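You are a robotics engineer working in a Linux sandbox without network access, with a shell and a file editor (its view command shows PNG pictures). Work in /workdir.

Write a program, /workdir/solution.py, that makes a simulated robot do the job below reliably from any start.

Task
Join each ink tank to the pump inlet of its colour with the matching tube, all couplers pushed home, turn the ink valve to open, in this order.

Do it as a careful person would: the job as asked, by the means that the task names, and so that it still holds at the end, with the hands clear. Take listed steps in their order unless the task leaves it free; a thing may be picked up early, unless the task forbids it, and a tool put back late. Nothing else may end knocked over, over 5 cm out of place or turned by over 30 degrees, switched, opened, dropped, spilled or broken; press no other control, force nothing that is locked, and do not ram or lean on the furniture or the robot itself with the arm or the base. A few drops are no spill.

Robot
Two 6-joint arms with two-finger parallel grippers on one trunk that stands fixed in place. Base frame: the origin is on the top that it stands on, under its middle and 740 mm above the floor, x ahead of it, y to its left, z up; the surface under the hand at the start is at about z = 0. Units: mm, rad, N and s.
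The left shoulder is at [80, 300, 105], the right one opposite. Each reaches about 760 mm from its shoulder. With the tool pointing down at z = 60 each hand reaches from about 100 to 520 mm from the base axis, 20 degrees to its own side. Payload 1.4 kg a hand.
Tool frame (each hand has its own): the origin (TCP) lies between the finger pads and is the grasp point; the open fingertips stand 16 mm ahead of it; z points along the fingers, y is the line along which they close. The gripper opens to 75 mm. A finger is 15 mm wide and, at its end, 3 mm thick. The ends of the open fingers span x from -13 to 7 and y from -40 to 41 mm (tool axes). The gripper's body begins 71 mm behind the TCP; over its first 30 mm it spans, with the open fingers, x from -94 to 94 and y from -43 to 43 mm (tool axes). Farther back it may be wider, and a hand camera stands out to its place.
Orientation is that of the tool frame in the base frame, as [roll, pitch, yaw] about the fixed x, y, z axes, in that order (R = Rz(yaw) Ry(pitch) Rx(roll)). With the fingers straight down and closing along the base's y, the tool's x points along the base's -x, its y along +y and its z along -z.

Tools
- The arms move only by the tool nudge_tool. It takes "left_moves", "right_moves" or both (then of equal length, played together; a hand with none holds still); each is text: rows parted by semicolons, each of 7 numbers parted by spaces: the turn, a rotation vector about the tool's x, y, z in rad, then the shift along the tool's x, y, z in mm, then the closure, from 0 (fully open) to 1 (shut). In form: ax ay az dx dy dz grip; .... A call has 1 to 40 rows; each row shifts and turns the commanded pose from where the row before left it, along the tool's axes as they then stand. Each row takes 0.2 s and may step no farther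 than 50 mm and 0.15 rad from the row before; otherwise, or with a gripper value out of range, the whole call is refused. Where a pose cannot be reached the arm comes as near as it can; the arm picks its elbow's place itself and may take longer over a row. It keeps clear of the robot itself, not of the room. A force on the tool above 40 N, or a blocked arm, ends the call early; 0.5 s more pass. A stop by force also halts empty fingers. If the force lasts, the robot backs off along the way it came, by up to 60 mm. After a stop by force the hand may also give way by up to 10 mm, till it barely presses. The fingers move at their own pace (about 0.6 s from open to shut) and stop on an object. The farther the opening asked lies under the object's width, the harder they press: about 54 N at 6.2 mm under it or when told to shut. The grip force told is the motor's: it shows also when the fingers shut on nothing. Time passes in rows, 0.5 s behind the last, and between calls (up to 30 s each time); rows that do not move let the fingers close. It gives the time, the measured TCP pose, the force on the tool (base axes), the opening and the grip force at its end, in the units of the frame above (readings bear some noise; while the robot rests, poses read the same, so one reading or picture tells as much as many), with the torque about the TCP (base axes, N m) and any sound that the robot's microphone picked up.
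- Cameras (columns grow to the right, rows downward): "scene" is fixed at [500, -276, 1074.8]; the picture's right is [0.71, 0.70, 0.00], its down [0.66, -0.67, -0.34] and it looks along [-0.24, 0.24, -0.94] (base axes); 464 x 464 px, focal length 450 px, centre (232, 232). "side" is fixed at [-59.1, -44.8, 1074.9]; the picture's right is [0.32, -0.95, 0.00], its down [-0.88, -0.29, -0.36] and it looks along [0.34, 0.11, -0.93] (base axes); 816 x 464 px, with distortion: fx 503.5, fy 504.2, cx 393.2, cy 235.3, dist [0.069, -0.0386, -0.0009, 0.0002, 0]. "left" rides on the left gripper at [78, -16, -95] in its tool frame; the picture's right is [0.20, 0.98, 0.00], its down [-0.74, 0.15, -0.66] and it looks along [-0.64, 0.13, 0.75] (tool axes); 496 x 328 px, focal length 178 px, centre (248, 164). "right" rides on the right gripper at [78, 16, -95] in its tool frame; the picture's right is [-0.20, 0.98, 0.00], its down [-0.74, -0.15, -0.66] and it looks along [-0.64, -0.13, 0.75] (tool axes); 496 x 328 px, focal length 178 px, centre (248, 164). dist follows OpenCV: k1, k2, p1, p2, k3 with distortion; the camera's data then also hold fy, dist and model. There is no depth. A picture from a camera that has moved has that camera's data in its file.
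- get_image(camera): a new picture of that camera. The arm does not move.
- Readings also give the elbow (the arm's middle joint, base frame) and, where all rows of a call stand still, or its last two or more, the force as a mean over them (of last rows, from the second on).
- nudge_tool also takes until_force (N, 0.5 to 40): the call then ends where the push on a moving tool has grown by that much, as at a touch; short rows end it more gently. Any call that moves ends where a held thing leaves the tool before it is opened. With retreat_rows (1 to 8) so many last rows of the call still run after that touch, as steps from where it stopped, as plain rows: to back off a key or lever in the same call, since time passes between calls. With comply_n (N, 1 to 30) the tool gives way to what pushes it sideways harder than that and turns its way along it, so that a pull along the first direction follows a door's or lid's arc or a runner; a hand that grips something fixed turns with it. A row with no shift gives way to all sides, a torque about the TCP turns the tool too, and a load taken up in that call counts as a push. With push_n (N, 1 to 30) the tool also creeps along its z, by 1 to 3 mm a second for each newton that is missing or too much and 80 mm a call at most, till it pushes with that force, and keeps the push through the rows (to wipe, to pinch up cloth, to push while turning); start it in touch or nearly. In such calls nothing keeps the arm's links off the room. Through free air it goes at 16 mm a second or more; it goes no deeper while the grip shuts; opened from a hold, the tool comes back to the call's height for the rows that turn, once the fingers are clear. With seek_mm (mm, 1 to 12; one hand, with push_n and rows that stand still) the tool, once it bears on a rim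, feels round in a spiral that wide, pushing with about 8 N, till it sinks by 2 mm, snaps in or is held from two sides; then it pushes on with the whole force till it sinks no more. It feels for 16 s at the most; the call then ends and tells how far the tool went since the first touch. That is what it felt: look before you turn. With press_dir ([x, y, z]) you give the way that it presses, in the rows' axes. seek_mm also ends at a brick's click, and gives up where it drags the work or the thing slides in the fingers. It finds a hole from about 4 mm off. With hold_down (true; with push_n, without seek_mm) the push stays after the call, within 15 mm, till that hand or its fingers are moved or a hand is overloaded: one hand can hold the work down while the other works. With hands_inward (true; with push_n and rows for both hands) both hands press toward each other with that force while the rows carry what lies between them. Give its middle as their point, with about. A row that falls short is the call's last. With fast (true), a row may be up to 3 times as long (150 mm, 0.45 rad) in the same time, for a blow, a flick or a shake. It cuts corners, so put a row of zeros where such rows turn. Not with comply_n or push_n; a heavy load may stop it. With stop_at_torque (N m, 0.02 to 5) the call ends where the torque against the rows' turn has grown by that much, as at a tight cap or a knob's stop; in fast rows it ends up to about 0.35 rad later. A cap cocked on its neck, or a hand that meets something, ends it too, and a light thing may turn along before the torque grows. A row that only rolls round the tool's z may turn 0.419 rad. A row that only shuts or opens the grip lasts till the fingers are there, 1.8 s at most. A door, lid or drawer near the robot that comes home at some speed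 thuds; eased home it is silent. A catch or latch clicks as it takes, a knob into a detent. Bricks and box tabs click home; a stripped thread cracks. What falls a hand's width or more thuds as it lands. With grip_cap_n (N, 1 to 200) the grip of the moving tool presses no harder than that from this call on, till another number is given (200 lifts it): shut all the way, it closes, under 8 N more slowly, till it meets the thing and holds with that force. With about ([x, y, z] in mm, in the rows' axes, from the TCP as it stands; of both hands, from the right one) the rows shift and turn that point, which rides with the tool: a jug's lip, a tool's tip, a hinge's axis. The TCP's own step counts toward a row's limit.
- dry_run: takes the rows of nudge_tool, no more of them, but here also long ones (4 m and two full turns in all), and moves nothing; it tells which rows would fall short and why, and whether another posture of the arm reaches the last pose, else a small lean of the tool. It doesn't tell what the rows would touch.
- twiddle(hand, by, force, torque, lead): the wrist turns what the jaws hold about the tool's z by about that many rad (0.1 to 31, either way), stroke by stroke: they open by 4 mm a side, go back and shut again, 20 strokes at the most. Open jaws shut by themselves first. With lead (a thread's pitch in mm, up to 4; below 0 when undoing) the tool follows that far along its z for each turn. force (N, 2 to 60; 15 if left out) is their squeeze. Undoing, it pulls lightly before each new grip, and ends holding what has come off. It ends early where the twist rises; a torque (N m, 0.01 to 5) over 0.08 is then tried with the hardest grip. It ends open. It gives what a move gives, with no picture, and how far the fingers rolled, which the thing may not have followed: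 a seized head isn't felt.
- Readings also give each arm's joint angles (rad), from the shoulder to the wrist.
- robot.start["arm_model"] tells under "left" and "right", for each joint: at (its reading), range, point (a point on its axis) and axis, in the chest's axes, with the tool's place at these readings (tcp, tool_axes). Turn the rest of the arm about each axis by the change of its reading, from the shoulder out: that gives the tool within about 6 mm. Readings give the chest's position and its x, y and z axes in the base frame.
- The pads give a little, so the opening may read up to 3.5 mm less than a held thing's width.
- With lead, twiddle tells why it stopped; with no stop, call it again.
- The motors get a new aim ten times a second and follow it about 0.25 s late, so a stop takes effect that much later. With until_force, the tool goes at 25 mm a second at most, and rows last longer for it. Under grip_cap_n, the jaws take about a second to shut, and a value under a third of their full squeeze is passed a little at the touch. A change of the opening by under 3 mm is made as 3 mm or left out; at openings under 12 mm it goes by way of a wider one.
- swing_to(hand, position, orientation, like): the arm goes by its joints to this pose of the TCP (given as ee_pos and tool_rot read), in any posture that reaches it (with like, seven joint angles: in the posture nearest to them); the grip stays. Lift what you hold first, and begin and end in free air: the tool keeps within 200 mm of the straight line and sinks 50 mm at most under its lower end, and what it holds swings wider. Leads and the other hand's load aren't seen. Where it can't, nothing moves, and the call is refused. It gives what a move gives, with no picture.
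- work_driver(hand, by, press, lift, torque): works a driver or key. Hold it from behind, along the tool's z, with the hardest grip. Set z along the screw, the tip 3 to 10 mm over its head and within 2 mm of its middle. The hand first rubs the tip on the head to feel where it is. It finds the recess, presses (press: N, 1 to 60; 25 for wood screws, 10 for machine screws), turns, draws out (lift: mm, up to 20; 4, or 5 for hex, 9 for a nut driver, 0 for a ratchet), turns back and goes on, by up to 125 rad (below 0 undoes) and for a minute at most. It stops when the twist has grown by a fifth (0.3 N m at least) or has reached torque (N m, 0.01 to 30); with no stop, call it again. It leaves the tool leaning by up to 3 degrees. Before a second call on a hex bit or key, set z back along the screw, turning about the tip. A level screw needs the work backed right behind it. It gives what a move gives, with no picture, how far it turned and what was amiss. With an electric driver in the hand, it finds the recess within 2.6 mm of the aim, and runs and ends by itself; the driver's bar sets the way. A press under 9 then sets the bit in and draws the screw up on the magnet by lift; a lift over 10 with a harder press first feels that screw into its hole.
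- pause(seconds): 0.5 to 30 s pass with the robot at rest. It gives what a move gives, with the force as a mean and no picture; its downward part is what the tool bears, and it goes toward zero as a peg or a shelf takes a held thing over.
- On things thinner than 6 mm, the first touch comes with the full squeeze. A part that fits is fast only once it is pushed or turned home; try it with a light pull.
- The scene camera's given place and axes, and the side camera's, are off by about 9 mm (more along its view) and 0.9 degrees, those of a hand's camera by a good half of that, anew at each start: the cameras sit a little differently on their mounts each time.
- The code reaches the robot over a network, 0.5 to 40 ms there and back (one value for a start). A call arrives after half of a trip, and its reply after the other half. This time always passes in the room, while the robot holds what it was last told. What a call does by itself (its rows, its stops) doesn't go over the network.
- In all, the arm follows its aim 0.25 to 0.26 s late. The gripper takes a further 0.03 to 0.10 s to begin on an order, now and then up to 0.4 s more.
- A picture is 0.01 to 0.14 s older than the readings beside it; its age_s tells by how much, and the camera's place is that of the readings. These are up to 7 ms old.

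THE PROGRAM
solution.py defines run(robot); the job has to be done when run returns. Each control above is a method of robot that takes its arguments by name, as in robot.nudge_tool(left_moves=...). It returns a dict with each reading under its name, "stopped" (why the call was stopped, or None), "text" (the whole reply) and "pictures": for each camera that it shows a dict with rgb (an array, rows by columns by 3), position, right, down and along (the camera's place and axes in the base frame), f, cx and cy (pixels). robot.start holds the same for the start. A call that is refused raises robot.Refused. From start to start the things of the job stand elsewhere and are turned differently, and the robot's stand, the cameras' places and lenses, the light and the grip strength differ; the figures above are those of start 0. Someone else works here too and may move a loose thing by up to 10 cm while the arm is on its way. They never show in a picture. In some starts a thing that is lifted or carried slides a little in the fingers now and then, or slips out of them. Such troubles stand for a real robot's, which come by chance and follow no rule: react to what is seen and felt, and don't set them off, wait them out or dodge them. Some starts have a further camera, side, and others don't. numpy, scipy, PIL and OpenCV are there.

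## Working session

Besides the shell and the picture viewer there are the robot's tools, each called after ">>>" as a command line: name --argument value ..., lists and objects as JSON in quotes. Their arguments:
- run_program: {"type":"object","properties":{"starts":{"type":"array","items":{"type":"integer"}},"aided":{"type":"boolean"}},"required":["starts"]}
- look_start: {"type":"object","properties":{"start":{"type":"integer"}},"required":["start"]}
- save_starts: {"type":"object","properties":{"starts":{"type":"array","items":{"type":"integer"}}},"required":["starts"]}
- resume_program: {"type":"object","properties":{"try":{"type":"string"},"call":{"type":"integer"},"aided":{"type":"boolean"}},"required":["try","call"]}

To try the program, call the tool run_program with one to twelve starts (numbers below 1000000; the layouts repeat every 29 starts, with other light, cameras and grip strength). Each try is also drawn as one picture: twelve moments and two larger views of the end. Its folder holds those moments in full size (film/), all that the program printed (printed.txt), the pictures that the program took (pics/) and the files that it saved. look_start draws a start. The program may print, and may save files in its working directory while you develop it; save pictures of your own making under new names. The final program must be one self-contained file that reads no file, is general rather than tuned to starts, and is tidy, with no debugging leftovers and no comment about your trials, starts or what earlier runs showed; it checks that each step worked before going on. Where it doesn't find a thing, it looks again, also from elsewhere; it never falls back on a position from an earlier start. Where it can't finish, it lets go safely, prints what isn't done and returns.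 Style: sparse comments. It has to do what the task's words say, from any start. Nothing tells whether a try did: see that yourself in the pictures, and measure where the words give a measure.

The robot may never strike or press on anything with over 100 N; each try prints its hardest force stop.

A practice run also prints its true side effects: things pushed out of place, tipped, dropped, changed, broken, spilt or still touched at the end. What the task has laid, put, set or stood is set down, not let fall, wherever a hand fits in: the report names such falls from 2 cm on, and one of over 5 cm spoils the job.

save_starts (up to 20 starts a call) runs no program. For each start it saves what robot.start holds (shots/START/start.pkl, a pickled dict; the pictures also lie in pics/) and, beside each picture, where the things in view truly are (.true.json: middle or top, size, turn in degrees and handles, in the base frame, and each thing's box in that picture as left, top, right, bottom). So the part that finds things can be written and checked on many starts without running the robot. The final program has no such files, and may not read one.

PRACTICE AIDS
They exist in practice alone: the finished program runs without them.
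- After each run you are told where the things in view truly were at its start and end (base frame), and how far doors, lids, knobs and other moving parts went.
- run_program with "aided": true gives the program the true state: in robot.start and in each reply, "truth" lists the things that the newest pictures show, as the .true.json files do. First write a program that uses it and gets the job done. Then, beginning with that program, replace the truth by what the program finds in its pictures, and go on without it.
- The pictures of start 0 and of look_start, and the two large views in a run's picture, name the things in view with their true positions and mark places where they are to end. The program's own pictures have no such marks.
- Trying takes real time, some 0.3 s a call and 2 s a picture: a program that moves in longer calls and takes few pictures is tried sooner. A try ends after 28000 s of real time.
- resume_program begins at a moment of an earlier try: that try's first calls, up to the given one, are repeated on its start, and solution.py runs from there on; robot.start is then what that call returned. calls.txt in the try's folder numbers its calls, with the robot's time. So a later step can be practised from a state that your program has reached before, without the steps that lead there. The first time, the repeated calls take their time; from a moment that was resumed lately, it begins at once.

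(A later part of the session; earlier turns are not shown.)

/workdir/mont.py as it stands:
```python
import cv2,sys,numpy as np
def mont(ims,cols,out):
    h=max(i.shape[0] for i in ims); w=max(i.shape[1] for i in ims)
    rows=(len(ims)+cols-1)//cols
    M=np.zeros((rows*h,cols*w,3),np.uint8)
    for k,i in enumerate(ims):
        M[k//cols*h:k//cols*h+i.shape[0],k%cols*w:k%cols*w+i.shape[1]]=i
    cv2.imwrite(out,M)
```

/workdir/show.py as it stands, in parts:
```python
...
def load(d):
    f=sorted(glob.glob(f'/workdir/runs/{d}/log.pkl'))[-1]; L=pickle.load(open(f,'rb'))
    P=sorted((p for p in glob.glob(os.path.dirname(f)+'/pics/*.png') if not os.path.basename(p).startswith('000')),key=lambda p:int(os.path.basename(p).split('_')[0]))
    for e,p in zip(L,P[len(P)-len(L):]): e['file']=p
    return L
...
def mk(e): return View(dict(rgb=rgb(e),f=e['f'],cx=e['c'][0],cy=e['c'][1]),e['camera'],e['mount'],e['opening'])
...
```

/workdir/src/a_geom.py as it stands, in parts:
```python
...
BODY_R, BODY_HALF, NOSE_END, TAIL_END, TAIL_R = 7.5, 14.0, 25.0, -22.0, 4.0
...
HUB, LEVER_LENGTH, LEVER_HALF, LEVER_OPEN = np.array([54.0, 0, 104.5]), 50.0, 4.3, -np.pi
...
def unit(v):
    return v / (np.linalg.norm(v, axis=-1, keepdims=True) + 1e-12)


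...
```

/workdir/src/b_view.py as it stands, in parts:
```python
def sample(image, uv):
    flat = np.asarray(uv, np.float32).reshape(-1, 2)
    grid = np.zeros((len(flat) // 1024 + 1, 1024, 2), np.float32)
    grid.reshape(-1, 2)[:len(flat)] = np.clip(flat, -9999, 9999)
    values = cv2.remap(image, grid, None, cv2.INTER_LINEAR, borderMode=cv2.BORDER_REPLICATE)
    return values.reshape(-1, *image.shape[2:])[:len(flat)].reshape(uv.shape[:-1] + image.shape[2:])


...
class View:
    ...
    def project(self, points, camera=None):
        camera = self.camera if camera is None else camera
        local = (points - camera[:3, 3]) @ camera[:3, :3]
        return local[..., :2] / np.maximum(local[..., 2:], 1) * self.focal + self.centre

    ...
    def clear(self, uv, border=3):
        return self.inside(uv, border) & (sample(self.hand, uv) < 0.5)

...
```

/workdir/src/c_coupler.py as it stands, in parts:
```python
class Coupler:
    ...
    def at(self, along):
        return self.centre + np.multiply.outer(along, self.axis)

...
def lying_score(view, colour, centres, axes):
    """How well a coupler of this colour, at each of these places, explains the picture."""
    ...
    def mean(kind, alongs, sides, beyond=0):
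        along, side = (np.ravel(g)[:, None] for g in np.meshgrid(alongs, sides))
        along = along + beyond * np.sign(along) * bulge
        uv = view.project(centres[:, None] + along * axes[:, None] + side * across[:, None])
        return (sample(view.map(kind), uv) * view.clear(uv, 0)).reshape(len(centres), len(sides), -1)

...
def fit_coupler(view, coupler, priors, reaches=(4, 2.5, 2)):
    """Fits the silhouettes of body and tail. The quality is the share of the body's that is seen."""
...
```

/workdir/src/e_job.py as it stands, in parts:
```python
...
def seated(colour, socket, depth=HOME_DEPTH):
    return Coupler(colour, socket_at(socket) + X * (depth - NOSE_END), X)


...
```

```bash
cd /workdir; cut -c1-150 runs/021_start55/out.txt; echo; cut -c1-150 runs/021_start31/out.txt
```

```text
[28]    refit yellow [-108.4 -234.2    5.8] yaw 22 pit 1.1 q 0.84
[28]   pre 45 yellow [-111.  -234.9    7.2] yaw 22 pit -0.2 q 6.89
[30]    refit yellow [-109.5 -234.3    6.7] yaw 22 pit 0.4 q 0.86
[30]   pre 20 yellow [-111.1 -234.7    7.2] yaw 22 pit -0.2 q 7.75
[31]   at [-1.2 -0.  -0.7 -0.1  0.3  0.1]
[32]   closed 13.3 [-1.4 -0.3 -1.4 -0.1  0.4  0.1]
[35]   held yellow [-6.9 -0.  15.6] yaw -180 pit 41.9 q 0.00 -> yellow [-6.9  0.  16.3] yaw -180 pit 41.0 q 0.76 13.3
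[35] clear 4.563029435859207
[37] FACE 0.1
[39]    4 [ 2.  27.6 -0.9] [-0.1 -0.1  0. ] [-2.2 -0.3  1.3] [0. 0. 0.] lag 23  
[40]    8 [ 2.8 27.9 -0.6] [ 0.  -0.2  0.1] [-8.4 -0.2 -1.2] [ 0.  -0.1  0. ] lag 51  
[41]    12 [ 3.7 27.5  0.3] [ 0.  -0.5 -0. ] [-12.2   0.1   1. ] [-0. -0. -0.] lag 76  
[42]    14 [ 4.2 27.   0.2] [ 0.  -0.4 -0.1] [-14.9  -0.7  -0.7] [ 0.  -0.1  0. ] lag 90  
[43]    16 [ 4.3 27.   0.4] [ 0.1 -0.5  0. ] [-15.   -0.8   1.1] [0.  0.1 0. ] lag 103  
[44]    18 [ 4.7 27.1  0.5] [ 0.  -0.5  0.1] [-18.5  -0.3   0.2] [ 0.1 -0.  -0. ] lag 115  
[45]    20 [ 5.2 26.8  0.9] [ 0.1 -0.6 -0.1] [-19.2  -1.    0.2] [ 0.  -0.1  0. ] lag 128  
[46]    STOP stopped in row 3 (right hand): the arm was blocked; the commanded pose is now the measured one False
[46]    22 [-8.4 26.9 -8.5] [-0.1  2.8  0.2] [-1.1  0.1 -0.1] [ 0.  0. -0.] lag 0  STOP
[47]    0 [ 1.1 26.9 -5.6] [ 0.2 -1.5 -0. ] [ 0.3  0.3 -0.2] [-0. -0. -0.] lag 9  
[48] FACE 0.3
[50]    4 [ 2.1 26.8 -0.6] [ 0.  -0.2 -0.2] [-4.5  0.1 -0.1] [ 0.  -0.1 -0. ] lag 19  
[51]    8 [ 2.6 26.3 -0.3] [ 0.  -0.3 -0.3] [-8.8 -0.5  0.6] [ 0. -0.  0.] lag 39  
[52]    12 [ 3.2 26.   0. ] [ 0.1 -0.4 -0.4] [-11.5   0.1   0.7] [ 0.  -0.1  0. ] lag 58  
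[53]    16 [ 4.1 26.   0.3] [-0.1 -0.6 -0.2] [-15.8   0.2   3.8] [-0.  0.  0.] lag 78  
[54]    18 [ 4.4 26.  -0. ] [ 0.2 -0.5 -0.1] [-17.5   0.4   3.8] [ 0.  0. -0.] lag 88  
[55]    20 [ 4.7 26.1 -0.4] [ 0.2 -0.5 -0.1] [-18.1   0.1   3.4] [-0.   0.1  0. ] lag 98  
[56]    22 [ 4.8 25.9 -0.9] [ 0.1 -0.4 -0. ] [-20.7   0.7   4.7] [-0.   0.1 -0. ] lag 108  
[57]    24 [ 5.2 25.9 -1.2] [ 0.2 -0.4 -0.1] [-22.2  -0.1   5. ] [ 0.   0.1 -0. ] lag 117  
[58]    26 [ 5.6 26.1 -1.7] [-0.  -0.4 -0.2] [-25.2  -1.    7.1] [0.  0.2 0.1] lag 127  
[59]    28 [ 5.9 25.8 -2.3] [-0.  -0.3 -0.2] [-29.1   0.7   6.5] [-0.  0.  0.] lag 137  
[60]    30 [ 6.3 25.8 -2.9] [-0.  -0.3 -0.2] [-27.8   0.2   7.4] [0.  0.1 0. ] lag 147  
[61]    12 [ 3.8 25.5 -5.3] [ 0.2  0.5 -0.1] [-13.3  -1.8   2.6] [-0.  -0.1  0.1] lag 62  
[62]    0 [ 1.5 25.1 -5.9] [0.1 0.7 0. ] [0.3 1.7 0. ] [-0.   0.1 -0.1] lag 2  
[63] FACE 0.2
[65]    4 [ 2.3 26.4  0.4] [-0.1 -0.6 -0.2] [-4.9 -0.7 -0.5] [ 0.  -0.1  0.1] lag 22  
[66]    8 [ 3.1 26.3  0.7] [ 0.2 -0.7 -0.1] [-9.3 -0.1 -0.1] [-0.  -0.1  0. ] lag 45  
[67]    12 [ 3.7 26.4  1.2] [ 0.2 -0.7 -0.1] [-12.1   0.1   0.1] [ 0. -0.  0.] lag 67  
[68]    24 [ 6.  26.1  2.3] [ 0.2 -1.2 -0.2] [-24.3  -0.7   3.9] [0.1 0.1 0. ] lag 133  
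[69]    28 [ 6.5 25.9  2.2] [-0.  -1.2 -0.2] [-31.9   0.    5.4] [-0. -0.  0.] lag 157  
[70]    12 [ 4.1 25.9 -0.5] [-0.1  0.2 -0. ] [-12.2  -0.4   2.3] [0.  0.1 0. ] lag 71  
[71]    0 [ 1.7 25.7 -2.2] [0.1 0.7 0.1] [0.2 0.6 0.5] [ 0.   0.1 -0. ] lag 3  
[74]   held yellow [-6.9  0.  16.3] yaw -180 pit 41.0 q 0.76 -> yellow [-7.6 -0.1 16.8] yaw 180 pit 39.1 q 0.73 13.3
[76] SOCKET 0.25 0
[78]    4 [ 3.5 -0.3  0.5] [ 0.1 -0.3 -0.1] [-2.6  0.  -1.5] [0. 0. 0.] lag 24  
[79]    8 [ 5.5 -0.8  1. ] [-0.2 -0.7  0.1] [-5.8  0.7 -2.6] [-0. -0. -0.] lag 49  
[80]    seen [ 5.4 -0.  -0.2]
[81]    12 [ 8.4 -0.7  1.3] [-0.1 -0.9 -0. ] [-8.  -0.1 -1.4] [-0.  0. -0.] lag 63  
[82]    14 [10.2 -0.4  1.1] [ 0.  -1.   0.1] [-12.7   0.3   1.3] [-0.  0.  0.] lag 75  
[83]    16 [11.4  0.2  1.5] [-0.  -0.6  0.1] [-15.7   0.    3.1] [ 0.  0. -0.] lag 86  
[84]    18 [13.2  0.2  1.7] [ 0.  -0.8 -0. ] [-16.1   1.2   0. ] [-0.  -0.8 -0.1] lag 96  
[85]    20 [13.5  0.4  1.6] [-0.1 -0.8 -0.1] [-26.6   0.6  -1.3] [ 0.2 -2.6  0. ] lag 108  
[86]    22 [14.   0.3  1.8] [-0.1 -1.  -0.1] [-28.1   0.3   1.1] [ 0.1 -2.4 -0. ] lag 119  
[87]    24 [14.3  0.5  2. ] [ 0. -1. -0.] [-31.6  -0.4   1.5] [ 0.1 -2.8 -0. ] lag 130  
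[88]    26 [14.9 -0.   2.3] [ 0.1 -1.1 -0.1] [-35.    0.5   2.2] [-0.  -3.1  0. ] lag 140  
[89]    12 [12.3  0.1  0.9] [-0.1 -0.5 -0.1] [-17.4   0.2  -4.4] [-0.1 -2.6  0. ] lag 68  
[90]    0 [10.3 -0.7 -0.2] [-0.1 -0.1 -0.2] [ 0.8 -0.4 -3.2] [-0.  -0.7  0.1] lag 2  
[91]    seen [11.7  0.1 -0.5]
[92]    -4 [ 9.3 -1.1 -1.1] [-0.1  0.1 -0.1] [ 5.3  0.3 -2.2] [-0.1 -0.   0. ] lag 27  
[93]    -8 [ 7.2 -2.  -2.3] [-0.2  0.6 -0.3] [ 8.4  0.1 -0.3] [ 0. -0. -0.] lag 55  
[94]    -11 [-19.   -0.9 -15.5] [-0.1  5.5 -0.3] [0.6 0.5 1.9] [ 0.   0.1 -0. ] lag 52  
[95]    0 [-16.8   0.3 -13.6] [-0.   0.1 -0.2] [ 1.6 -0.5  0.4] [-0.  0.  0.] lag 3  
[97] SOCKET 0.25 -3
[99]    4 [3.9 1.  3.8] [ 0.3 -0.7  0.1] [-3.4 -0.5 -1.5] [ 0.  -0.1  0. ] lag 22  
[100]    8 [4.6 1.4 4.3] [-0.1 -0.6 -0.1] [-7.9 -0.6 -1.4] [ 0.  -0.1 -0. ] lag 48  
[101]    seen [ 2.9 -0.4  3.6]
[102]    12 [5.  1.6 4.2] [-0.2 -0.6 -0.1] [-13.3  -0.1   1.2] [ 0.  -0.1 -0. ] lag 61  
[103]    14 [5.5 1.2 4.6] [-0.2 -0.4 -0.3] [-13.6   0.2   1.8] [ 0. -0. -0.] lag 71  
[104]    16 [5.7 1.1 4.8] [-0.2 -0.2 -0.3] [-13.7   0.6   2.8] [-0.   0.1 -0. ] lag 81  
[105]    18 [5.9 1.  5. ] [-0.2 -0.2 -0.3] [-15.5  -0.6   1.8] [-0.  0.  0.] lag 91  
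[106]    20 [6.3 1.1 4.9] [-0.2 -0.3 -0.3] [-19.2   0.5   0.9] [-0.1 -0.  -0. ] lag 101  
[107]    22 [6.6 1.5 4.9] [-0.2 -0.3 -0.2] [-21.4   0.7   3.3] [-0.1  0.  -0. ] lag 111  
[108]    24 [6.8 1.3 5.2] [-0.1 -0.4 -0.2] [-22.7   0.5   3.5] [-0.   0.1 -0. ] lag 121  
[109]    26 [7.  1.1 5.3] [-0.1 -0.4 -0.2] [-23.8   0.1   2.7] [ 0. -0. -0.] lag 131  
[110]    12 [5.  0.3 3.7] [-0.1  0.1 -0.3] [-8.9  0.1 -0.3] [-0.   0.1 -0. ] lag 63  
[111]    0 [3.3 1.2 2.7] [-0.3  0.5 -0.1] [ 0.7 -0.2 -0.3] [0. 0. 0.] lag 2  
[112]    seen [ 3.  -0.2  3.1]
[113]    -4 [-13.7   0.7 -10.9] [ 0.1  4.6 -0.1] [ 0.6  0.4 -0.5] [ 0. -0. -0.] lag 9  
[114]    0 [-11.3   0.6  -9.3] [-0.   0.1 -0.2] [ 1.2 -0.4  0.1] [ 0.   0.1 -0. ] lag 3  
[116] SOCKET 0.25 3
[118]    4 [ 4.  -0.1  1.8] [ 0.2 -0.2 -0.2] [-4.1  0.2 -0.6] [-0.  -0.1 -0. ] lag 25  
[119]    8 [ 4.9 -0.3  2.3] [ 0.1 -0.4 -0. ] [-9.3 -0.5 -0.7] [ 0.  -0.1  0. ] lag 51  
[120]    seen [ 2.7 -0.9  1.7]
[121]    12 [5.5 0.2 2.5] [ 0.2 -0.4  0. ] [-13.1   0.2   2.7] [ 0. -0. -0.] lag 68  
[122]    14 [5.9 1.  2.9] [ 0.1 -0.3 -0. ] [-14.4  -0.6   3.6] [ 0. -0.  0.] lag 79  
[123]    16 [6.1 0.6 2.9] [ 0.1 -0.2 -0. ] [-16.3  -0.1   1. ] [ 0.  -0.1 -0. ] lag 90  
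[124]    18 [6.8 1.1 3.3] [ 0.1 -0.2 -0. ] [-17.8   1.5   4.9] [-0.  0. -0.] lag 101  
[125]    20 [7.1 1.1 3.1] [ 0.1 -0.1 -0. ] [-21.1   0.5   3.4] [-0.  -0.1 -0. ] lag 113  
[126]    22 [7.3 0.3 3.3] [ 0.2 -0.2 -0.1] [-21.8   1.2   3.6] [-0. -0. -0.] lag 124  
[127]    24 [7.7 0.  3.5] [ 0.2 -0.3 -0.2] [-23.1   0.5   3.9] [-0.  0. -0.] lag 135  
[128]    STOP stopped in row 3 (right hand): the arm was blocked; the commanded pose is now the measured one False
[128]    26 [-13.9   0.9  -8.7] [ 0.2  4.9 -0.1] [-0.2 -0.6 -0.5] [-0.  0.  0.] lag 0  STOP
[129]    0 [ 3.9  1.  -0.8] [ 0.  -3.5  0. ] [0.4 0.2 0.5] [0. 0. 0.] lag 18  
[130]    seen [ 3.7  0.  -0.3]
[131]    -4 [-1.5  1.  -7.8] [0.1 1.  0.1] [-1.4  0.3  0.1] [ 0. -0. -0.] lag 22  
[132]    -8 [-28.    1.2 -28.6] [ 0.2  6.3 -0.1] [ 0.4 -0.1  0.1] [ 0. -0.  0.] lag 29  
[133]    0 [ -5.1   1.1 -17.7] [ 0.  -4.5  0. ] [ 0.7 -0.5 -0.5] [0.  0.  0.1] lag 23  
[135] SOCKET 0.5 0
[137]    4 [4.  2.4 0.8] [-0.1 -0.8 -0.1] [-1.8 -0.5 -0.9] [ 0. -0.  0.] lag 19  
[138]    8 [ 6.7  2.3 -0. ] [-0.1 -0.9 -0.2] [-6.4  0.3 -2.7] [-0.  -0.1 -0. ] lag 42  
[139]    seen [ 5.6  0.2 -0.1]
[140]    12 [ 9.9  2.2 -0.6] [-0.1 -1.  -0.2] [-10.9  -0.3   2.9] [-0.  -0.1 -0. ] lag 41  
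[141]    14 [11.1  2.2 -0.6] [-0.  -0.9 -0.2] [-12.9   0.4   4.7] [-0. -0. -0.] lag 50  
[142]    16 [11.9  2.  -0.6] [-0.1 -0.6 -0.2] [-14.7  -0.1   6.4] [-0.   0.1 -0. ] lag 57  
[143]    18 [14.1  2.3 -0.5] [-0.  -0.9 -0.1] [-19.6  -1.6   7.1] [ 0.3 -1.2  0.3] lag 63  
[144]    20 [14.6  2.5 -0.5] [ 0.  -1.1  0.2] [-25.6  -1.8   8.8] [ 0.3 -2.2  0.4] lag 72 SNAP 
[145]    12 [13.7  2.5 -0.8] [ 0.  -0.8  0.3] [-18.4  -0.6   0.4] [ 0.2 -2.5  0.3] lag 45  
[146]    0 [12.1  2.2 -1.2] [-0.1 -0.5  0.4] [ 0.6 -0.3 -3.1] [ 0.  -0.7  0.1] lag 2  
[147]    seen [12.6  0.2 -0.5]
[148]    -4 [11.1  2.  -2. ] [-0.2 -0.3  0.2] [ 0.9 -1.  -0.7] [ 0.1 -0.8  0.2] lag 27  
[149]    -8 [ 9.1  1.9 -3.4] [-0.2  0.2  0.2] [ 8.2 -0.9  0. ] [-0.  0.  0.] lag 55  
[150]    -11 [ 7.1  0.6 -4. ] [-0.2  0.5  0. ] [10.2 -1.4  0.8] [ 0.  -0.1  0.1] lag 77  
[151]    -14 [-57.9   2.7 -44.5] [ 0.3 13.9  0. ] [1.9 1.1 3. ] [-0.  0. -0.] lag 31  
[152]    0 [-54.6   3.5 -38.2] [-0.  -0.9 -0.2] [-0.1 -1.2  2.4] [0.  0.2 0.1] lag 7  
[154] SOCKET 0 0
[156]    4 [3.9 1.7 3.6] [ 0.2 -0.7 -0. ] [-3.6 -0.3 -1.6] [ 0.  -0.1  0. ] lag 28  
[157]    8 [4.6 1.9 4.3] [ 0.2 -0.8 -0. ] [-9.4 -0.9  0.3] [-0. -0.  0.] lag 57  
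[158]    seen [ 3.  -0.2  3. ]
[159]    12 [5.5 1.9 5. ] [ 0.2 -1.  -0.1] [-12.3  -0.1  -0.5] [-0. -0.  0.] lag 86  
[160]    14 [5.9 2.  5.5] [ 0.1 -1.  -0.2] [-13.6  -0.4  -1. ] [ 0. -0. -0.] lag 101  
[161]    16 [6.5 2.3 5.7] [ 0.1 -0.7 -0.2] [-15.7  -0.3  -1.3] [ 0. -0. -0.] lag 115  
[162]    STOP stopped in row 3 (right hand): the arm was blocked; the commanded pose is now the measured one False
[162]    18 [-12.3   1.6  -7. ] [-0.1  4.  -0.3] [-0.8 -0.2 -0.2] [-0.  0.  0.] lag 0  STOP
[163]    0 [2.9 2.1 1. ] [-0.2 -3.1 -0.1] [ 1.4 -1.1  0.3] [-0.   0.1  0. ] lag 16  
[164]    seen [3.  0.9 0.9]
[165]    -4 [-3.6  2.6 -5.8] [-0.   1.1 -0.2] [-0.9  0.5 -0.8] [-0.  -0.1 -0. ] lag 20  
[166]    -8 [-31.9   3.9 -30.8] [ 0.2  6.8 -0.1] [ 1.5 -0.1  0.1] [0.  0.1 0. ] lag 24  
[167]    0 [-12.5   5.3 -21.5] [ 0.  -4.1  0.1] [ 0.6 -0.1  0.2] [0. 0. 0.] lag 20  
[169] END 324 cpu 7

[28]    refit yellow [ -48.2 -236.2    6.3] yaw -4 pit 1.3 q 0.91
[28]   pre 45 yellow [ -50.2 -235.6    7.3] yaw -5 pit -0.1 q 5.19
[30]    refit yellow [ -49.  -235.7    6.9] yaw -5 pit 0.5 q 0.89
[30]   pre 20 yellow [ -50.3 -235.4    7.3] yaw -5 pit -0.2 q 6.09
[31]   at [ 0.5  0.3 -1.   0.2 -0.   0.3]
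[32]   closed 13.3 [ 0.8 -0.1 -1.1  0.1 -0.1  0.2]
[35]   held yellow [-4.9 -0.  14.4] yaw -180 pit 42.4 q 0.00 -> yellow [-5.5 -0.2 15.3] yaw -180 pit 42.4 q 0.76 13.3
[35] clear 5.7879284411217995
[37] FACE 0.1
[39]    4 [ 2.5 26.7  0.5] [-0.1 -0.1 -0.4] [-5.1  0.   0.2] [ 0. -0.  0.] lag 26  
[40]    8 [ 3.2 27.2  1.3] [-0.  -0.3 -0.2] [-8.3 -0.3  0.3] [-0. -0. -0.] lag 53  
[41]    12 [ 4.  26.4  2. ] [-0.  -0.5 -0.4] [-13.1   0.   -0.8] [-0.  -0.1  0. ] lag 79  
[42]    14 [ 4.4 26.4  2.1] [ 0.1 -0.5 -0.4] [-12.7   0.2   1. ] [-0.   0.1 -0. ] lag 93  
[43]    16 [ 4.9 26.5  2.7] [ 0.3 -0.6 -0.3] [-16.9   0.6   0.4] [-0. -0. -0.] lag 107  
[44]    18 [ 5.2 26.4  3.1] [ 0.1 -0.7 -0.1] [-18.    0.1   0.1] [-0.  -0.1 -0. ] lag 120  
[45]    STOP stopped in row 3 (right hand): the arm was blocked; the commanded pose is now the measured one False
[45]    20 [-8.  26.6 -7.1] [-0.   3.   0.1] [-0.8  0.3  0.3] [-0.   0.1 -0. ] lag 0  STOP
[46]    0 [ 1.7 26.8 -2.3] [ 0.1 -2.1 -0.1] [-0.2 -0.1  0. ] [-0.  0.  0.] lag 10  
[47] FACE 0.3
[49]    4 [ 2.4 27.2  0.3] [-0.1 -0.6 -0.2] [-4.4 -0.3  0.2] [ 0. -0.  0.] lag 21  
[50]    8 [ 2.8 26.3  0.6] [-0.2 -0.7 -0.1] [-8.7 -0.4  1.2] [-0. -0.  0.] lag 42  
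[51]    12 [ 3.6 26.3  0.8] [-0.  -0.7 -0.2] [-11.6   0.5  -0.4] [-0.  -0.1 -0. ] lag 62  
[52]    16 [ 4.3 26.   1.1] [-0.  -0.6 -0.1] [-15.9   0.2   2.6] [ 0.   0.1 -0. ] lag 83  
[53]    18 [ 4.6 25.9  1. ] [ 0.  -0.6 -0. ] [-18.2   0.    3.1] [-0.  0.  0.] lag 94  
[54]    20 [ 5.1 26.   1.1] [ 0.  -0.6 -0. ] [-20.2   0.8   4.1] [-0.  0. -0.] lag 104  
[55]    22 [ 5.4 26.2  0.8] [-0.  -0.5 -0. ] [-23.2   0.3   4.1] [0. 0. 0.] lag 115  
[56]    24 [ 5.7 26.2  0.7] [ 0.  -0.4  0.1] [-27.3  -0.1   5.9] [ 0. -0. -0.] lag 125  
[57]    26 [ 6.  26.2  0.5] [ 0.  -0.5  0.1] [-21.7   0.    3.8] [-0.   0.1  0. ] lag 135  
[58]    28 [ 6.3 26.2 -0. ] [ 0.  -0.5 -0.2] [-23.9  -0.5   5.6] [-0.   0.2  0. ] lag 146  
[59]    STOP stopped in row 3 (right hand): the arm was blocked; the commanded pose is now the measured one False
[59]    30 [-11.9  26.  -13.5] [-0.1  4.2  0.3] [-0.6 -0.1  0.3] [0.  0.1 0. ] lag 0  STOP
[60]    0 [ 1.7 27.3 -7.7] [ 0.3 -2.3  0. ] [ 0.9 -0.1 -0.7] [-0.  0.  0.] lag 14  
[61] FACE 0.2
[63]    4 [ 2.9 26.4  1.8] [-0.2 -0.5 -0.5] [-5.7  1.  -0.6] [-0. -0. -0.] lag 23  
[64]    8 [ 3.7 26.3  2.5] [-0.1 -0.8 -0.2] [-9.6 -0.7  0.9] [0.  0.1 0.1] lag 47  
[65]    12 [ 4.3 26.3  2.9] [ 0.  -0.9 -0.2] [-13.2   0.2   1.8] [-0.   0.1 -0. ] lag 71  
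[66]    24 [ 6.  26.   4.5] [-0.1 -1.3 -0.1] [-23.   -0.5  -0.5] [ 0.  -0.1  0. ] lag 140  
[67]    STOP stopped in row 3 (right hand): the arm was blocked; the commanded pose is now the measured one False
[67]    28 [-7.3 26.6 -5.4] [-0.2  2.1  0.2] [ 0.7 -0.2 -0.5] [0.  0.1 0. ] lag 0  STOP
[68]    0 [ 1.9 26.6 -2.3] [ 0.2 -1.3 -0. ] [ 1.   1.4 -0.1] [-0.  0. -0.] lag 9  
[71]   held yellow [-5.5 -0.2 15.3] yaw -180 pit 42.4 q 0.76 -> yellow [-5.9 -0.1 15.2] yaw -180 pit 40.5 q 0.81 13.3
[73] SOCKET 0.25 0
[75]    4 [2.9 0.1 0.3] [ 0.4 -0.6  0. ] [-2.2  0.4 -1.1] [0. 0. 0.] lag 24  
[76]    8 [6.1 1.5 1.4] [ 0.3 -1.1  0.2] [-6.9  0.3 -2.4] [ 0.  -0.1  0. ] lag 50  
[77]    seen [ 4.9  0.5 -0.2]
[78]    12 [9.7 1.5 1.5] [ 0.3 -1.2  0.2] [-10.6   0.3  -0.5] [-0.  -0.1  0. ] lag 67  
[79]    14 [10.6  1.3  1.9] [ 0.1 -1.1 -0. ] [-13.8  -0.1  -0.5] [-0.  -0.1 -0. ] lag 80  
[80]    16 [14.4  1.2  2. ] [ 0.1 -1.1 -0. ] [-13.    0.1  -1.4] [ 0.  -0.5  0.1] lag 89 SNAP 
[81]    12 [13.8  1.4  1.5] [ 0.1 -0.9  0. ] [-17.   -1.4  -0.2] [ 0.2 -1.4  0.3] lag 70  
[82]    0 [12.   1.2  0. ] [ 0.1 -0.4 -0. ] [-5.4 -0.9 -3.1] [ 0.2 -1.4  0.3] lag 3  
[83]    seen [11.9  0.5 -0.3]
[84]    -4 [10.8  0.8 -0.8] [ 0.1 -0.2  0. ] [ 2.3 -0.2 -1.1] [ 0.  -0.6  0.1] lag 28  
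[85]    -8 [ 8.6  0.3 -2.4] [ 0.1  0.4 -0.1] [ 6.9 -0.2 -0.1] [ 0.  -0.1 -0. ] lag 57  
[86]    -11 [ 6.6  1.1 -3.1] [ 0.1  0.5 -0.1] [9.4 0.3 2.8] [ 0.   0.1 -0. ] lag 79  
[87]    -14 [-55.5   1.5 -43.1] [ 0.4 13.7 -0.3] [1.1 0.6 2.3] [-0.  -0.  -0.1] lag 36  
[88]    0 [-49.4   1.4 -37.4] [-0.  -1.1 -0.2] [-1.7 -0.1  4.5] [-0.   0.2  0. ] lag 8  
[90] SOCKET 0.25 -3
[92]    4 [ 2.5 -2.5  1.1] [ 0.  -0.2 -0.3] [-5.1  1.  -1.4] [-0.  -0.1 -0. ] lag 24  
[93]    8 [ 3.1 -1.6  2.1] [-0.1 -0.4 -0.1] [-7.4  0.1  1.3] [0. 0. 0.] lag 50  
[94]    seen [ 2.  -2.1  0.6]
[95]    12 [ 3.5 -1.9  2.2] [-0.  -0.2 -0.1] [-12.1   0.5   1.4] [ 0.  -0.1 -0. ] lag 65  
[96]    14 [ 4.2 -1.2  2.3] [ 0.  -0.2 -0.1] [-13.8  -0.1   1. ] [-0.  -0.1 -0. ] lag 76  
[97]    16 [ 4.2 -0.8  2.9] [-0.  -0.1 -0.1] [-15.   -0.1   0.1] [-0.  -0.1  0. ] lag 87  
[98]    18 [ 4.5 -1.2  3.1] [ 0.1 -0.2 -0.1] [-16.9   0.2   0.4] [-0. -0. -0.] lag 98  
[99]    20 [ 4.8 -1.3  3.1] [ 0.  -0.2 -0.2] [-19.1   0.8   2.6] [-0.  -0.  -0.1] lag 108  
[100]    22 [ 5.3 -0.4  2.9] [ 0.  -0.2  0. ] [-21.9   0.4   2.1] [-0.  -0.1 -0. ] lag 119  
[101]    24 [ 5.6 -0.4  3. ] [ 0.  -0.3  0. ] [-22.1   0.9   1.7] [-0.  -0.1 -0.1] lag 130  
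[102]    26 [ 6.2 -0.1  3. ] [ 0.1 -0.3 -0. ] [-24.9  -0.1   3.1] [ 0.  -0.1 -0. ] lag 141  
[103]    12 [ 3.7 -1.9  0.9] [ 0.   0.3 -0.3] [-11.1   0.1   0.4] [-0.  0. -0.] lag 68  
[104]    0 [ 1.8 -2.5 -0.6] [ 0.1  0.7 -0.3] [ 0.5  0.7 -0.4] [-0.  0. -0.] lag 2  
[105]    seen [ 2.1 -2.2 -0.6]
[106]    -4 [-19.5  -2.3 -19.2] [ 0.2  5.6 -0.4] [ 0.9  1.6 -0.9] [-0.  -0.1 -0.1] lag 4  
[107]    0 [-19.3  -2.  -19.9] [ 0.2  0.5 -0.3] [ 0.8 -0.3  0. ] [0. 0. 0.] lag 1  
[109] SOCKET 0.25 3
[111]    4 [ 2.3 -0.6  1.7] [-0.2 -0.1 -0.1] [-2.8  0.  -0.6] [-0.  0.  0.] lag 26  
[112]    8 [ 3.2 -1.8  2.4] [-0.1 -0.3 -0.3] [-7.8  0.7  0.4] [-0.  -0.1 -0. ] lag 53  
[113]    seen [ 2.  -0.8  0.9]
[114]    0 [ 0.6 -1.8  0.9] [-0.   0.5 -0.3] [-0.6 -0.1  1.1] [-0.  0. -0.] lag 3  
[117]    4 [ 3.6 -0.3 -1.5] [-0.2 -0.  -0.1] [-2.1 -0.2 -1.9] [ 0.  0. -0.] lag 27  
[118]    8 [ 6.3 -0.7 -1.2] [-0.2 -0.3 -0.2] [-7.1  0.  -2.9] [ 0. -0. -0.] lag 53  
[119]    seen [ 5.   0.5 -2.4]
[120]    12 [ 7.7 -0.4 -0.6] [-0.1 -0.7  0. ] [-17.3  -0.1  -1.4] [ 0.3 -1.6  0.3] lag 71  
[121]    14 [ 8.5  0.6 -0.3] [-0.2 -0.8  0.3] [-22.3  -1.4  -0.5] [ 0.3 -1.9  0.4] lag 84  
[122]    16 [ 8.9  0.9 -0.1] [-0.2 -0.9  0.5] [-25.6  -1.    1. ] [ 0.2 -2.6  0.3] lag 96  
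[123]    18 [9.1 0.6 0.2] [-0.3 -1.   0.5] [-26.   -2.7  -0.1] [ 0.4 -2.8  0.4] lag 108  
[124]    20 [9.3 0.6 0.3] [-0.2 -1.   0.5] [-31.8  -1.3  -1.9] [ 0.2 -3.4  0.5] lag 120  
[125]    22 [9.7 0.8 0.5] [-0.3 -1.1  0.6] [-33.8  -2.1  -0.6] [ 0.4 -3.7  0.5] lag 132  
[126]    24 [10.1  1.   0.8] [-0.2 -1.2  0.6] [-34.7  -1.5  -2.1] [ 0.2 -4.   0.4] lag 143  
[127]    STOP stopped in row 3 (right hand): the force on the tool passed its limit at 43 N (the readings are from after the stop); the commanded pose
[127]    26 [-1.5  0.6 -4.6] [-0.2  1.7  0.7] [0.4 0.2 0.6] [ 0.   0.1 -0. ] lag 0  STOP
[128]    0 [ 3.5  0.6 -2.4] [-0.1 -0.7  0.1] [-1.8 -0.6  0.8] [ 0. -0.  0.] lag 5  
[129]    seen [ 3.8  0.6 -2.3]
[130]    -4 [-5.3  0.9 -9.2] [ 0.1  1.4 -0. ] [-0.6 -0.4  0.7] [-0.  0.  0.] lag 20  
[131]    0 [ 1.4  1.  -9.2] [ 0.1 -1.3  0.1] [-0.4 -1.  -0.8] [ 0.  -0.   0.1] lag 7  
[131] stays
[131] END 279 cpu 6
```

```bash
cd /workdir; python3 - <<'E'
from show import *
L=load('019_start55'); print([(e['n'],e['arm'][0]) for e in L if e['n']>826])
E
python3 show.py 019_start55 "list(range(856,880))" "None" 1 x
```

```text
[(827, 'l'), (831, 'l'), (833, 'l'), (835, 'l'), (837, 'l'), (840, 'r'), (842, 'r'), (844, 'r'), (846, 'r'), (850, 'l'), (852, 'l'), (861, 'l'), (863, 'l'), (865, 'l'), (867, 'l'), (870, 'r'), (872, 'r'), (874, 'r'), (876, 'r')]
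```

View /workdir/v/a.png

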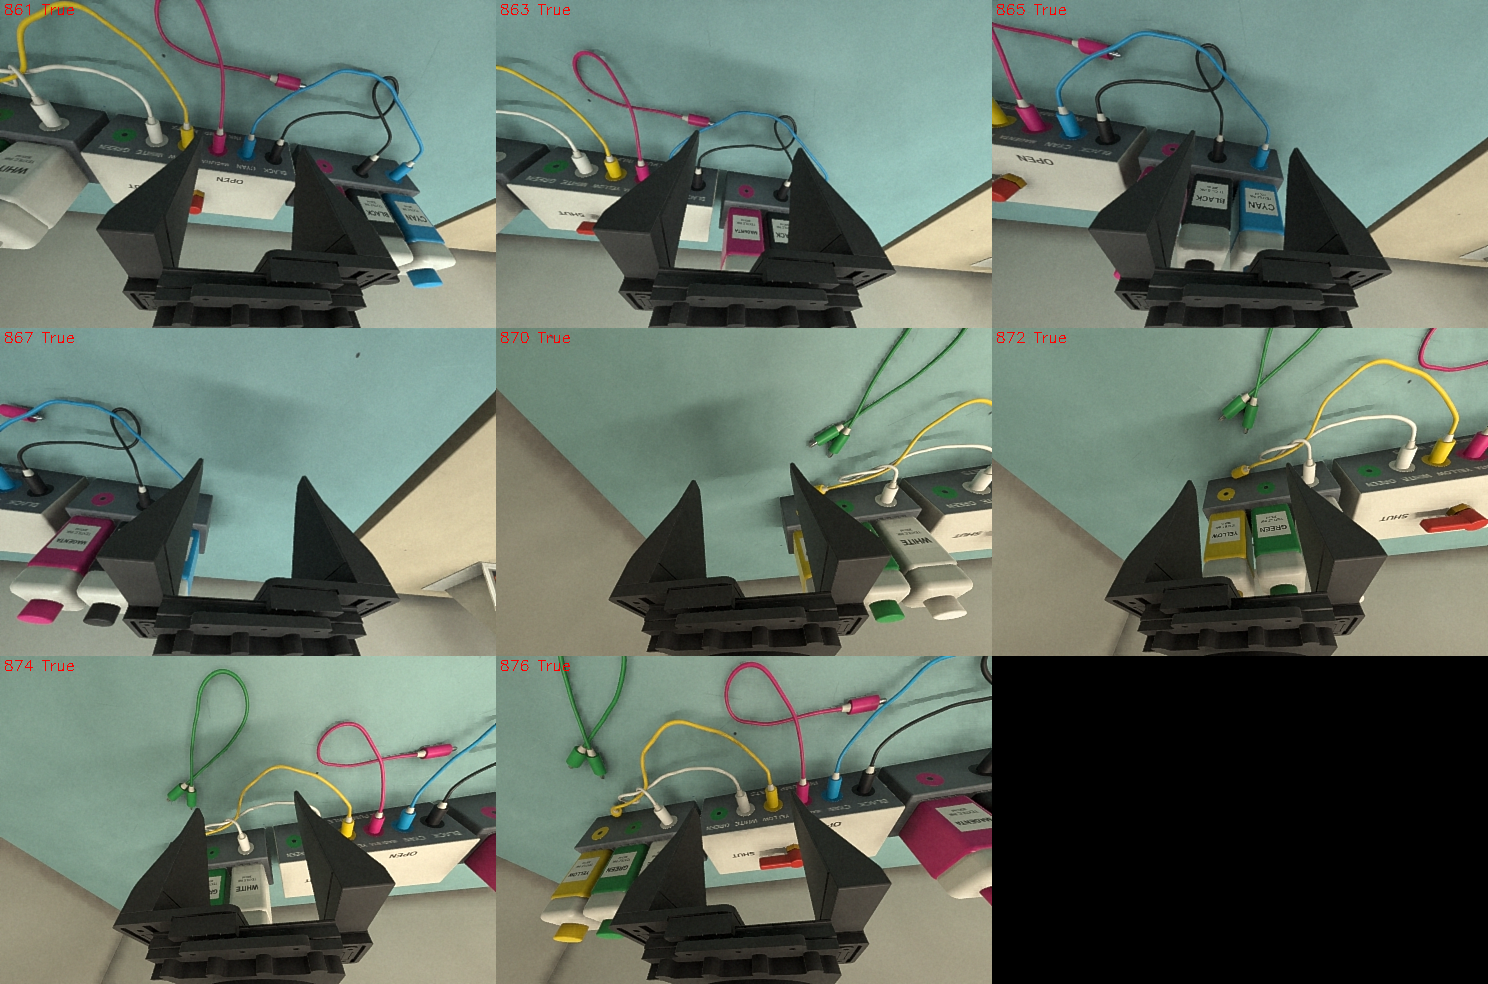

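```bash
cd /workdir; cat > e9.py <<'E'
from mock import *
L=load('019_start55')
cols='cyan black magenta black cyan magenta yellow white green white green yellow'.split()
def seated_fit(view,c):
    def pri(t): return np.r_[(t.centre-c.centre)/[4,.7,.7],(t.axis-c.axis)/0.03]
    return fit_coupler(view,c,pri,(3,2))
for lo,hi in ((856,880),(786,804),(558,577)):
  E=[e for e in L if lo<e['n']<=hi]; V=[mk(e) for e in E]; print(E[-1]['plugged'])
  for i in range(12):
    c=seated(cols[i],i); out=[]
    for v in V:
        if np.linalg.norm(v.camera[:3,3]-c.centre)>300: continue
        f=seated_fit(v,c)
        if f.quality>0.2: out.append(f'{f.quality:.2f}/{f.centre[0]+14:+.1f}')
    print(i,cols[i],i in E[-1]['plugged'],out)
def lever(views):
    ang=np.radians(np.arange(-260,-10,2.)); r=np.arange(16,47,3.)
    pts=HUB+np.stack([np.cos(ang),np.sin(ang),0*ang],-1)[:,None]*r[:,None]
    tot=0;n=0
    for v in views:
        uv=v.project(pts); ok=v.clear(uv); t=sample(v.tones,uv)[...,0]
        if ok.mean()<.6: continue
        sc=(t*ok).sum(1)/np.maximum(ok.sum(1),1); base=np.median(t[ok]); sc=np.where(ok.sum(1)>5,sc-base,0)
        top=sc>sc.max()*.6
        print(f'  {ok.mean():.2f} base {base:.2f} max {sc.max():.2f} at {np.degrees(ang[sc.argmax()]):.0f} mid {np.degrees(ang[top].mean()):.0f} width {top.sum()*2}',end=';')
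    print()
for d in sorted(glob.glob('runs/017_*')): lever([mk(e) for e in load(d[5:]) if abs(e['camera'][1,3])<130])
E
python3 e9.py
```

```text
{0, 1, 3, 4, 5, 6, 7, 9}
0 cyan True ['0.38/+5.4']
1 black True ['0.38/-0.1']
2 magenta False []
3 black True ['0.50/+5.3', '0.54/+6.9', '0.31/-0.7', '0.35/+0.2']
4 cyan True ['0.44/-2.9', '0.35/+0.6', '0.33/-0.2']
5 magenta True ['0.45/-3.9', '0.33/+2.3']
6 yellow True ['0.45/-0.2', '0.47/+0.4']
7 white True ['0.64/+0.7', '0.56/+0.7']
8 green False ['0.25/+7.2']
9 white True ['0.55/+0.1', '0.50/+1.0', '0.62/-0.0']
10 green False []
11 yellow False []
{0, 1, 3, 4, 6, 7, 9}
0 cyan True ['0.42/+5.1']
1 black True ['0.44/+6.3', '0.44/-0.2']
2 magenta False []
3 black True ['0.36/-0.7', '0.29/-0.2', '0.35/-0.7']
4 cyan True ['0.44/-2.8', '0.39/+0.3', '0.40/-0.4']
5 magenta False []
6 yellow True ['0.53/+0.5', '0.44/+0.5']
7 white True ['0.64/+0.4', '0.58/+0.8']
8 green False ['0.30/+6.8']
9 white True ['0.53/-0.1', '0.52/+4.0', '0.64/-0.4']
10 green False []
11 yellow False []
{0, 1, 3, 4, 6, 7}
0 cyan True ['0.40/+5.2']
1 black True ['0.36/+6.3', '0.38/-0.5']
2 magenta False []
3 black True ['0.44/-0.3', '0.53/+7.1', '0.33/-0.3', '0.36/-0.4']
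4 cyan True ['0.42/-0.6', '0.38/+0.3']
5 magenta False []
6 yellow True ['0.55/+0.5', '0.45/+0.7']
7 white True ['0.58/+0.7', '0.60/+1.5']
8 green False []
9 white False []
10 green False []
11 yellow False []
  0.71 base 1.00 max 0.27 at -88 mid -93 width 36;  0.70 base 0.50 max 0.74 at -86 mid -95 width 40;  1.00 base 1.18 max 0.08 at -18 mid -35 width 48;  1.00 base 0.27 max 1.00 at -92 mid -90 width 38;  1.00 base 1.20 max 0.08 at -30 mid -33 width 16;
  0.76 base 0.97 max 0.27 at -84 mid -89 width 32;  0.96 base 0.50 max 0.71 at -86 mid -88 width 50;  1.00 base 1.26 max 0.06 at -12 mid -29 width 36;  1.00 base 0.26 max 0.99 at -92 mid -90 width 38;  0.89 base 0.54 max 0.74 at -80 mid -89 width 68;  1.00 base 1.24 max 0.08 at -206 mid -205 width 4;
  0.97 base 0.82 max 0.41 at -82 mid -92 width 50;  1.00 base 0.59 max 0.63 at -82 mid -88 width 54;  0.72 base 1.18 max 0.07 at -12 mid -72 width 28;  1.00 base 0.02 max 0.97 at -112 mid -116 width 38;  0.74 base 0.35 max 0.63 at -60 mid -55 width 12;  1.00 base 1.19 max 0.10 at -206 mid -80 width 26;
  1.00 base 0.74 max 0.44 at -84 mid -90 width 50;  1.00 base 0.48 max 0.71 at -84 mid -88 width 50;  1.00 base 0.26 max 0.98 at -92 mid -90 width 42;
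  0.85 base 0.89 max 0.36 at -84 mid -90 width 42;  1.00 base 0.48 max 0.71 at -82 mid -86 width 54;  0.62 base 0.39 max 0.90 at -14 mid -136 width 54;  1.00 base 0.27 max 0.99 at -94 mid -90 width 38;  1.00 base 1.24 max 0.05 at -28 mid -42 width 20;
  0.81 base 0.92 max 0.31 at -84 mid -91 width 40;  0.71 base 0.33 max 0.88 at -86 mid -101 width 32;  0.77 base 1.15 max 0.13 at -156 mid -157 width 12;  1.00 base 0.27 max 1.02 at -92 mid -90 width 38;  0.94 base 0.49 max 0.78 at -84 mid -92 width 54;  1.00 base 1.20 max 0.09 at -12 mid -38 width 20;
  0.74 base 1.02 max 0.23 at -84 mid -89 width 36;  0.99 base 0.49 max 0.69 at -84 mid -88 width 54;  1.00 base 1.20 max 0.03 at -172 mid -64 width 40;  1.00 base 0.27 max 1.00 at -92 mid -89 width 40;  0.80 base 0.40 max 0.69 at -74 mid -65 width 20;  1.00 base 1.18 max 0.05 at -30 mid -77 width 14;
  1.00 base 0.71 max 0.51 at -86 mid -88 width 46;  0.83 base 0.50 max 0.49 at -46 mid -77 width 66;  1.00 base 0.76 max 0.46 at -90 mid -91 width 52;  1.00 base 0.28 max 0.99 at -92 mid -90 width 38;
  0.88 base 0.87 max 0.36 at -84 mid -90 width 42;  0.89 base 0.58 max 0.63 at -84 mid -89 width 48;  1.00 base 0.27 max 1.00 at -92 mid -90 width 38;  0.86 base 0.46 max 0.80 at -78 mid -90 width 66;  1.00 base 1.22 max 0.05 at -30 mid -65 width 38;
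  0.91 base 0.63 max 0.61 at -82 mid -90 width 50;  0.99 base 1.20 max 0.03 at -46 mid -55 width 88;  1.00 base 0.26 max 0.98 at -90 mid -89 width 40;  0.97 base 0.52 max 0.62 at -84 mid -87 width 60;  1.00 base 1.20 max 0.08 at -28 mid -24 width 16;
  0.75 base 0.90 max 0.30 at -86 mid -93 width 36;  0.96 base 0.51 max 0.64 at -86 mid -91 width 48;  1.00 base 1.20 max 0.05 at -40 mid -48 width 74;  1.00 base 0.24 max 0.96 at -90 mid -89 width 36;  0.87 base 0.39 max 0.81 at -84 mid -92 width 62;  1.00 base 1.20 max 0.06 at -20 mid -52 width 24;
  0.67 base 1.01 max 0.25 at -84 mid -88 width 30;  0.86 base 0.70 max 0.57 at -84 mid -89 width 44;  0.99 base 1.19 max 0.06 at -158 mid -155 width 16;  1.00 base 0.26 max 1.01 at -90 mid -89 width 40;  1.00 base 1.22 max 0.06 at -208 mid -95 width 20;  1.00 base 0.13 max 0.95 at -42 mid -42 width 62;
```

```bash
cd /workdir; cat > e9.py <<'E'
from mock import *
L=load('019_start55')
cols='cyan black magenta black cyan magenta yellow white green white green yellow'.split()
def seating(views,colour,socket):
    outs=np.arange(-4,10.1,0.5); home=seated(colour,socket); centres=home.at(-outs); scores=[]
    for v in views:
        sight=home.at(-BODY_HALF)-v.camera[:3,3]
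        if np.linalg.norm(sight)<290 and v.clear(v.project(home.at(np.array([-30,-14,5])))).all() and abs(unit(sight)[0])<0.8:
            scores.append(lying_score(v,colour,centres,np.tile(X,(len(outs),1))))
    if not scores: return None
    s=np.mean(scores,0); return f'{outs[s.argmax()]:+.1f} {s.max():.2f} | '+' '.join(f'{outs[x.argmax()]:+.1f}/{x.max():.2f}' for x in scores)
for lo,hi in ((856,880),(786,804),(558,577)):
  E=[e for e in L if lo<e['n']<=hi]; V=[mk(e) for e in E]; print(E[-1]['plugged'])
  for i in range(12): print(i,cols[i],i in E[-1]['plugged'],seating(V,cols[i],i))
E
python3 e9.py;  python3 show.py 019_start55 "[861,876]" "(100,60,460,220)" 4 x
```

```text
{0, 1, 3, 4, 5, 6, 7, 9}
0 cyan True -1.0 0.96 | -1.0/0.96
1 black True +0.0 0.27 | +0.0/0.27
2 magenta False -1.5 0.11 | +0.0/0.21 -4.0/0.08
3 black True +0.0 0.31 | +0.0/0.34 -3.5/0.54 -0.5/0.25 +0.5/0.23
4 cyan True -1.0 0.95 | -0.5/0.88 -1.0/1.02
5 magenta True -1.5 0.97 | -1.5/0.97
6 yellow True -0.5 0.87 | -0.5/0.87
7 white True -3.5 0.94 | -3.5/1.00 +0.5/0.92
8 green False -4.0 0.18 | -4.0/0.14 -4.0/0.21 -3.0/0.28 -4.0/0.09
9 white True +5.0 0.87 | +6.5/0.78 -3.5/1.06
10 green False -4.0 0.08 | -4.0/0.08
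11 yellow False -4.0 0.07 | -4.0/0.07
{0, 1, 3, 4, 6, 7, 9}
0 cyan True -1.0 0.98 | -1.0/0.98
1 black True -2.5 0.18 | -3.5/0.09 -1.0/0.31
2 magenta False +0.0 0.11 | +1.0/0.22 -4.0/0.10
3 black True -1.0 0.24 | -1.0/0.28 +1.0/0.25 -1.0/0.21
4 cyan True -1.0 0.93 | +0.0/0.91 -1.0/0.96
5 magenta False -4.0 0.08 | -4.0/0.08
6 yellow True -1.5 0.87 | -1.5/0.87
7 white True +3.0 0.88 | +3.0/0.91 +1.0/0.87
8 green False -4.0 0.19 | -4.0/0.17 -4.0/0.16 -4.0/0.32 -4.0/0.09
9 white True -1.5 0.94 | +6.5/0.78 -3.0/1.18
10 green False -4.0 0.11 | -4.0/0.11
11 yellow False -4.0 0.09 | -4.0/0.09
{0, 1, 3, 4, 6, 7}
0 cyan True -1.0 0.99 | -1.0/0.99
1 black True -0.5 0.32 | -0.5/0.32
2 magenta False -4.0 0.12 | +5.0/0.19 -4.0/0.07
3 black True -1.0 0.27 | -1.0/0.35 -3.5/0.34 +0.5/0.29 -1.5/0.21
4 cyan True -1.0 0.95 | -0.5/0.92 -1.5/0.97
5 magenta False -4.0 0.07 | -4.0/0.07
6 yellow True -0.5 0.92 | -0.5/0.98 -0.5/0.86
7 white True +4.5 0.92 | +4.0/0.96 +5.0/0.90
8 green False -4.0 0.12 | -4.0/0.13 -4.0/0.16 -4.0/0.08
9 white False -4.0 -0.01 | -4.0/-0.19 -4.0/0.16
10 green False -4.0 0.10 | -4.0/0.10
11 yellow False -4.0 0.07 | -4.0/0.07
```

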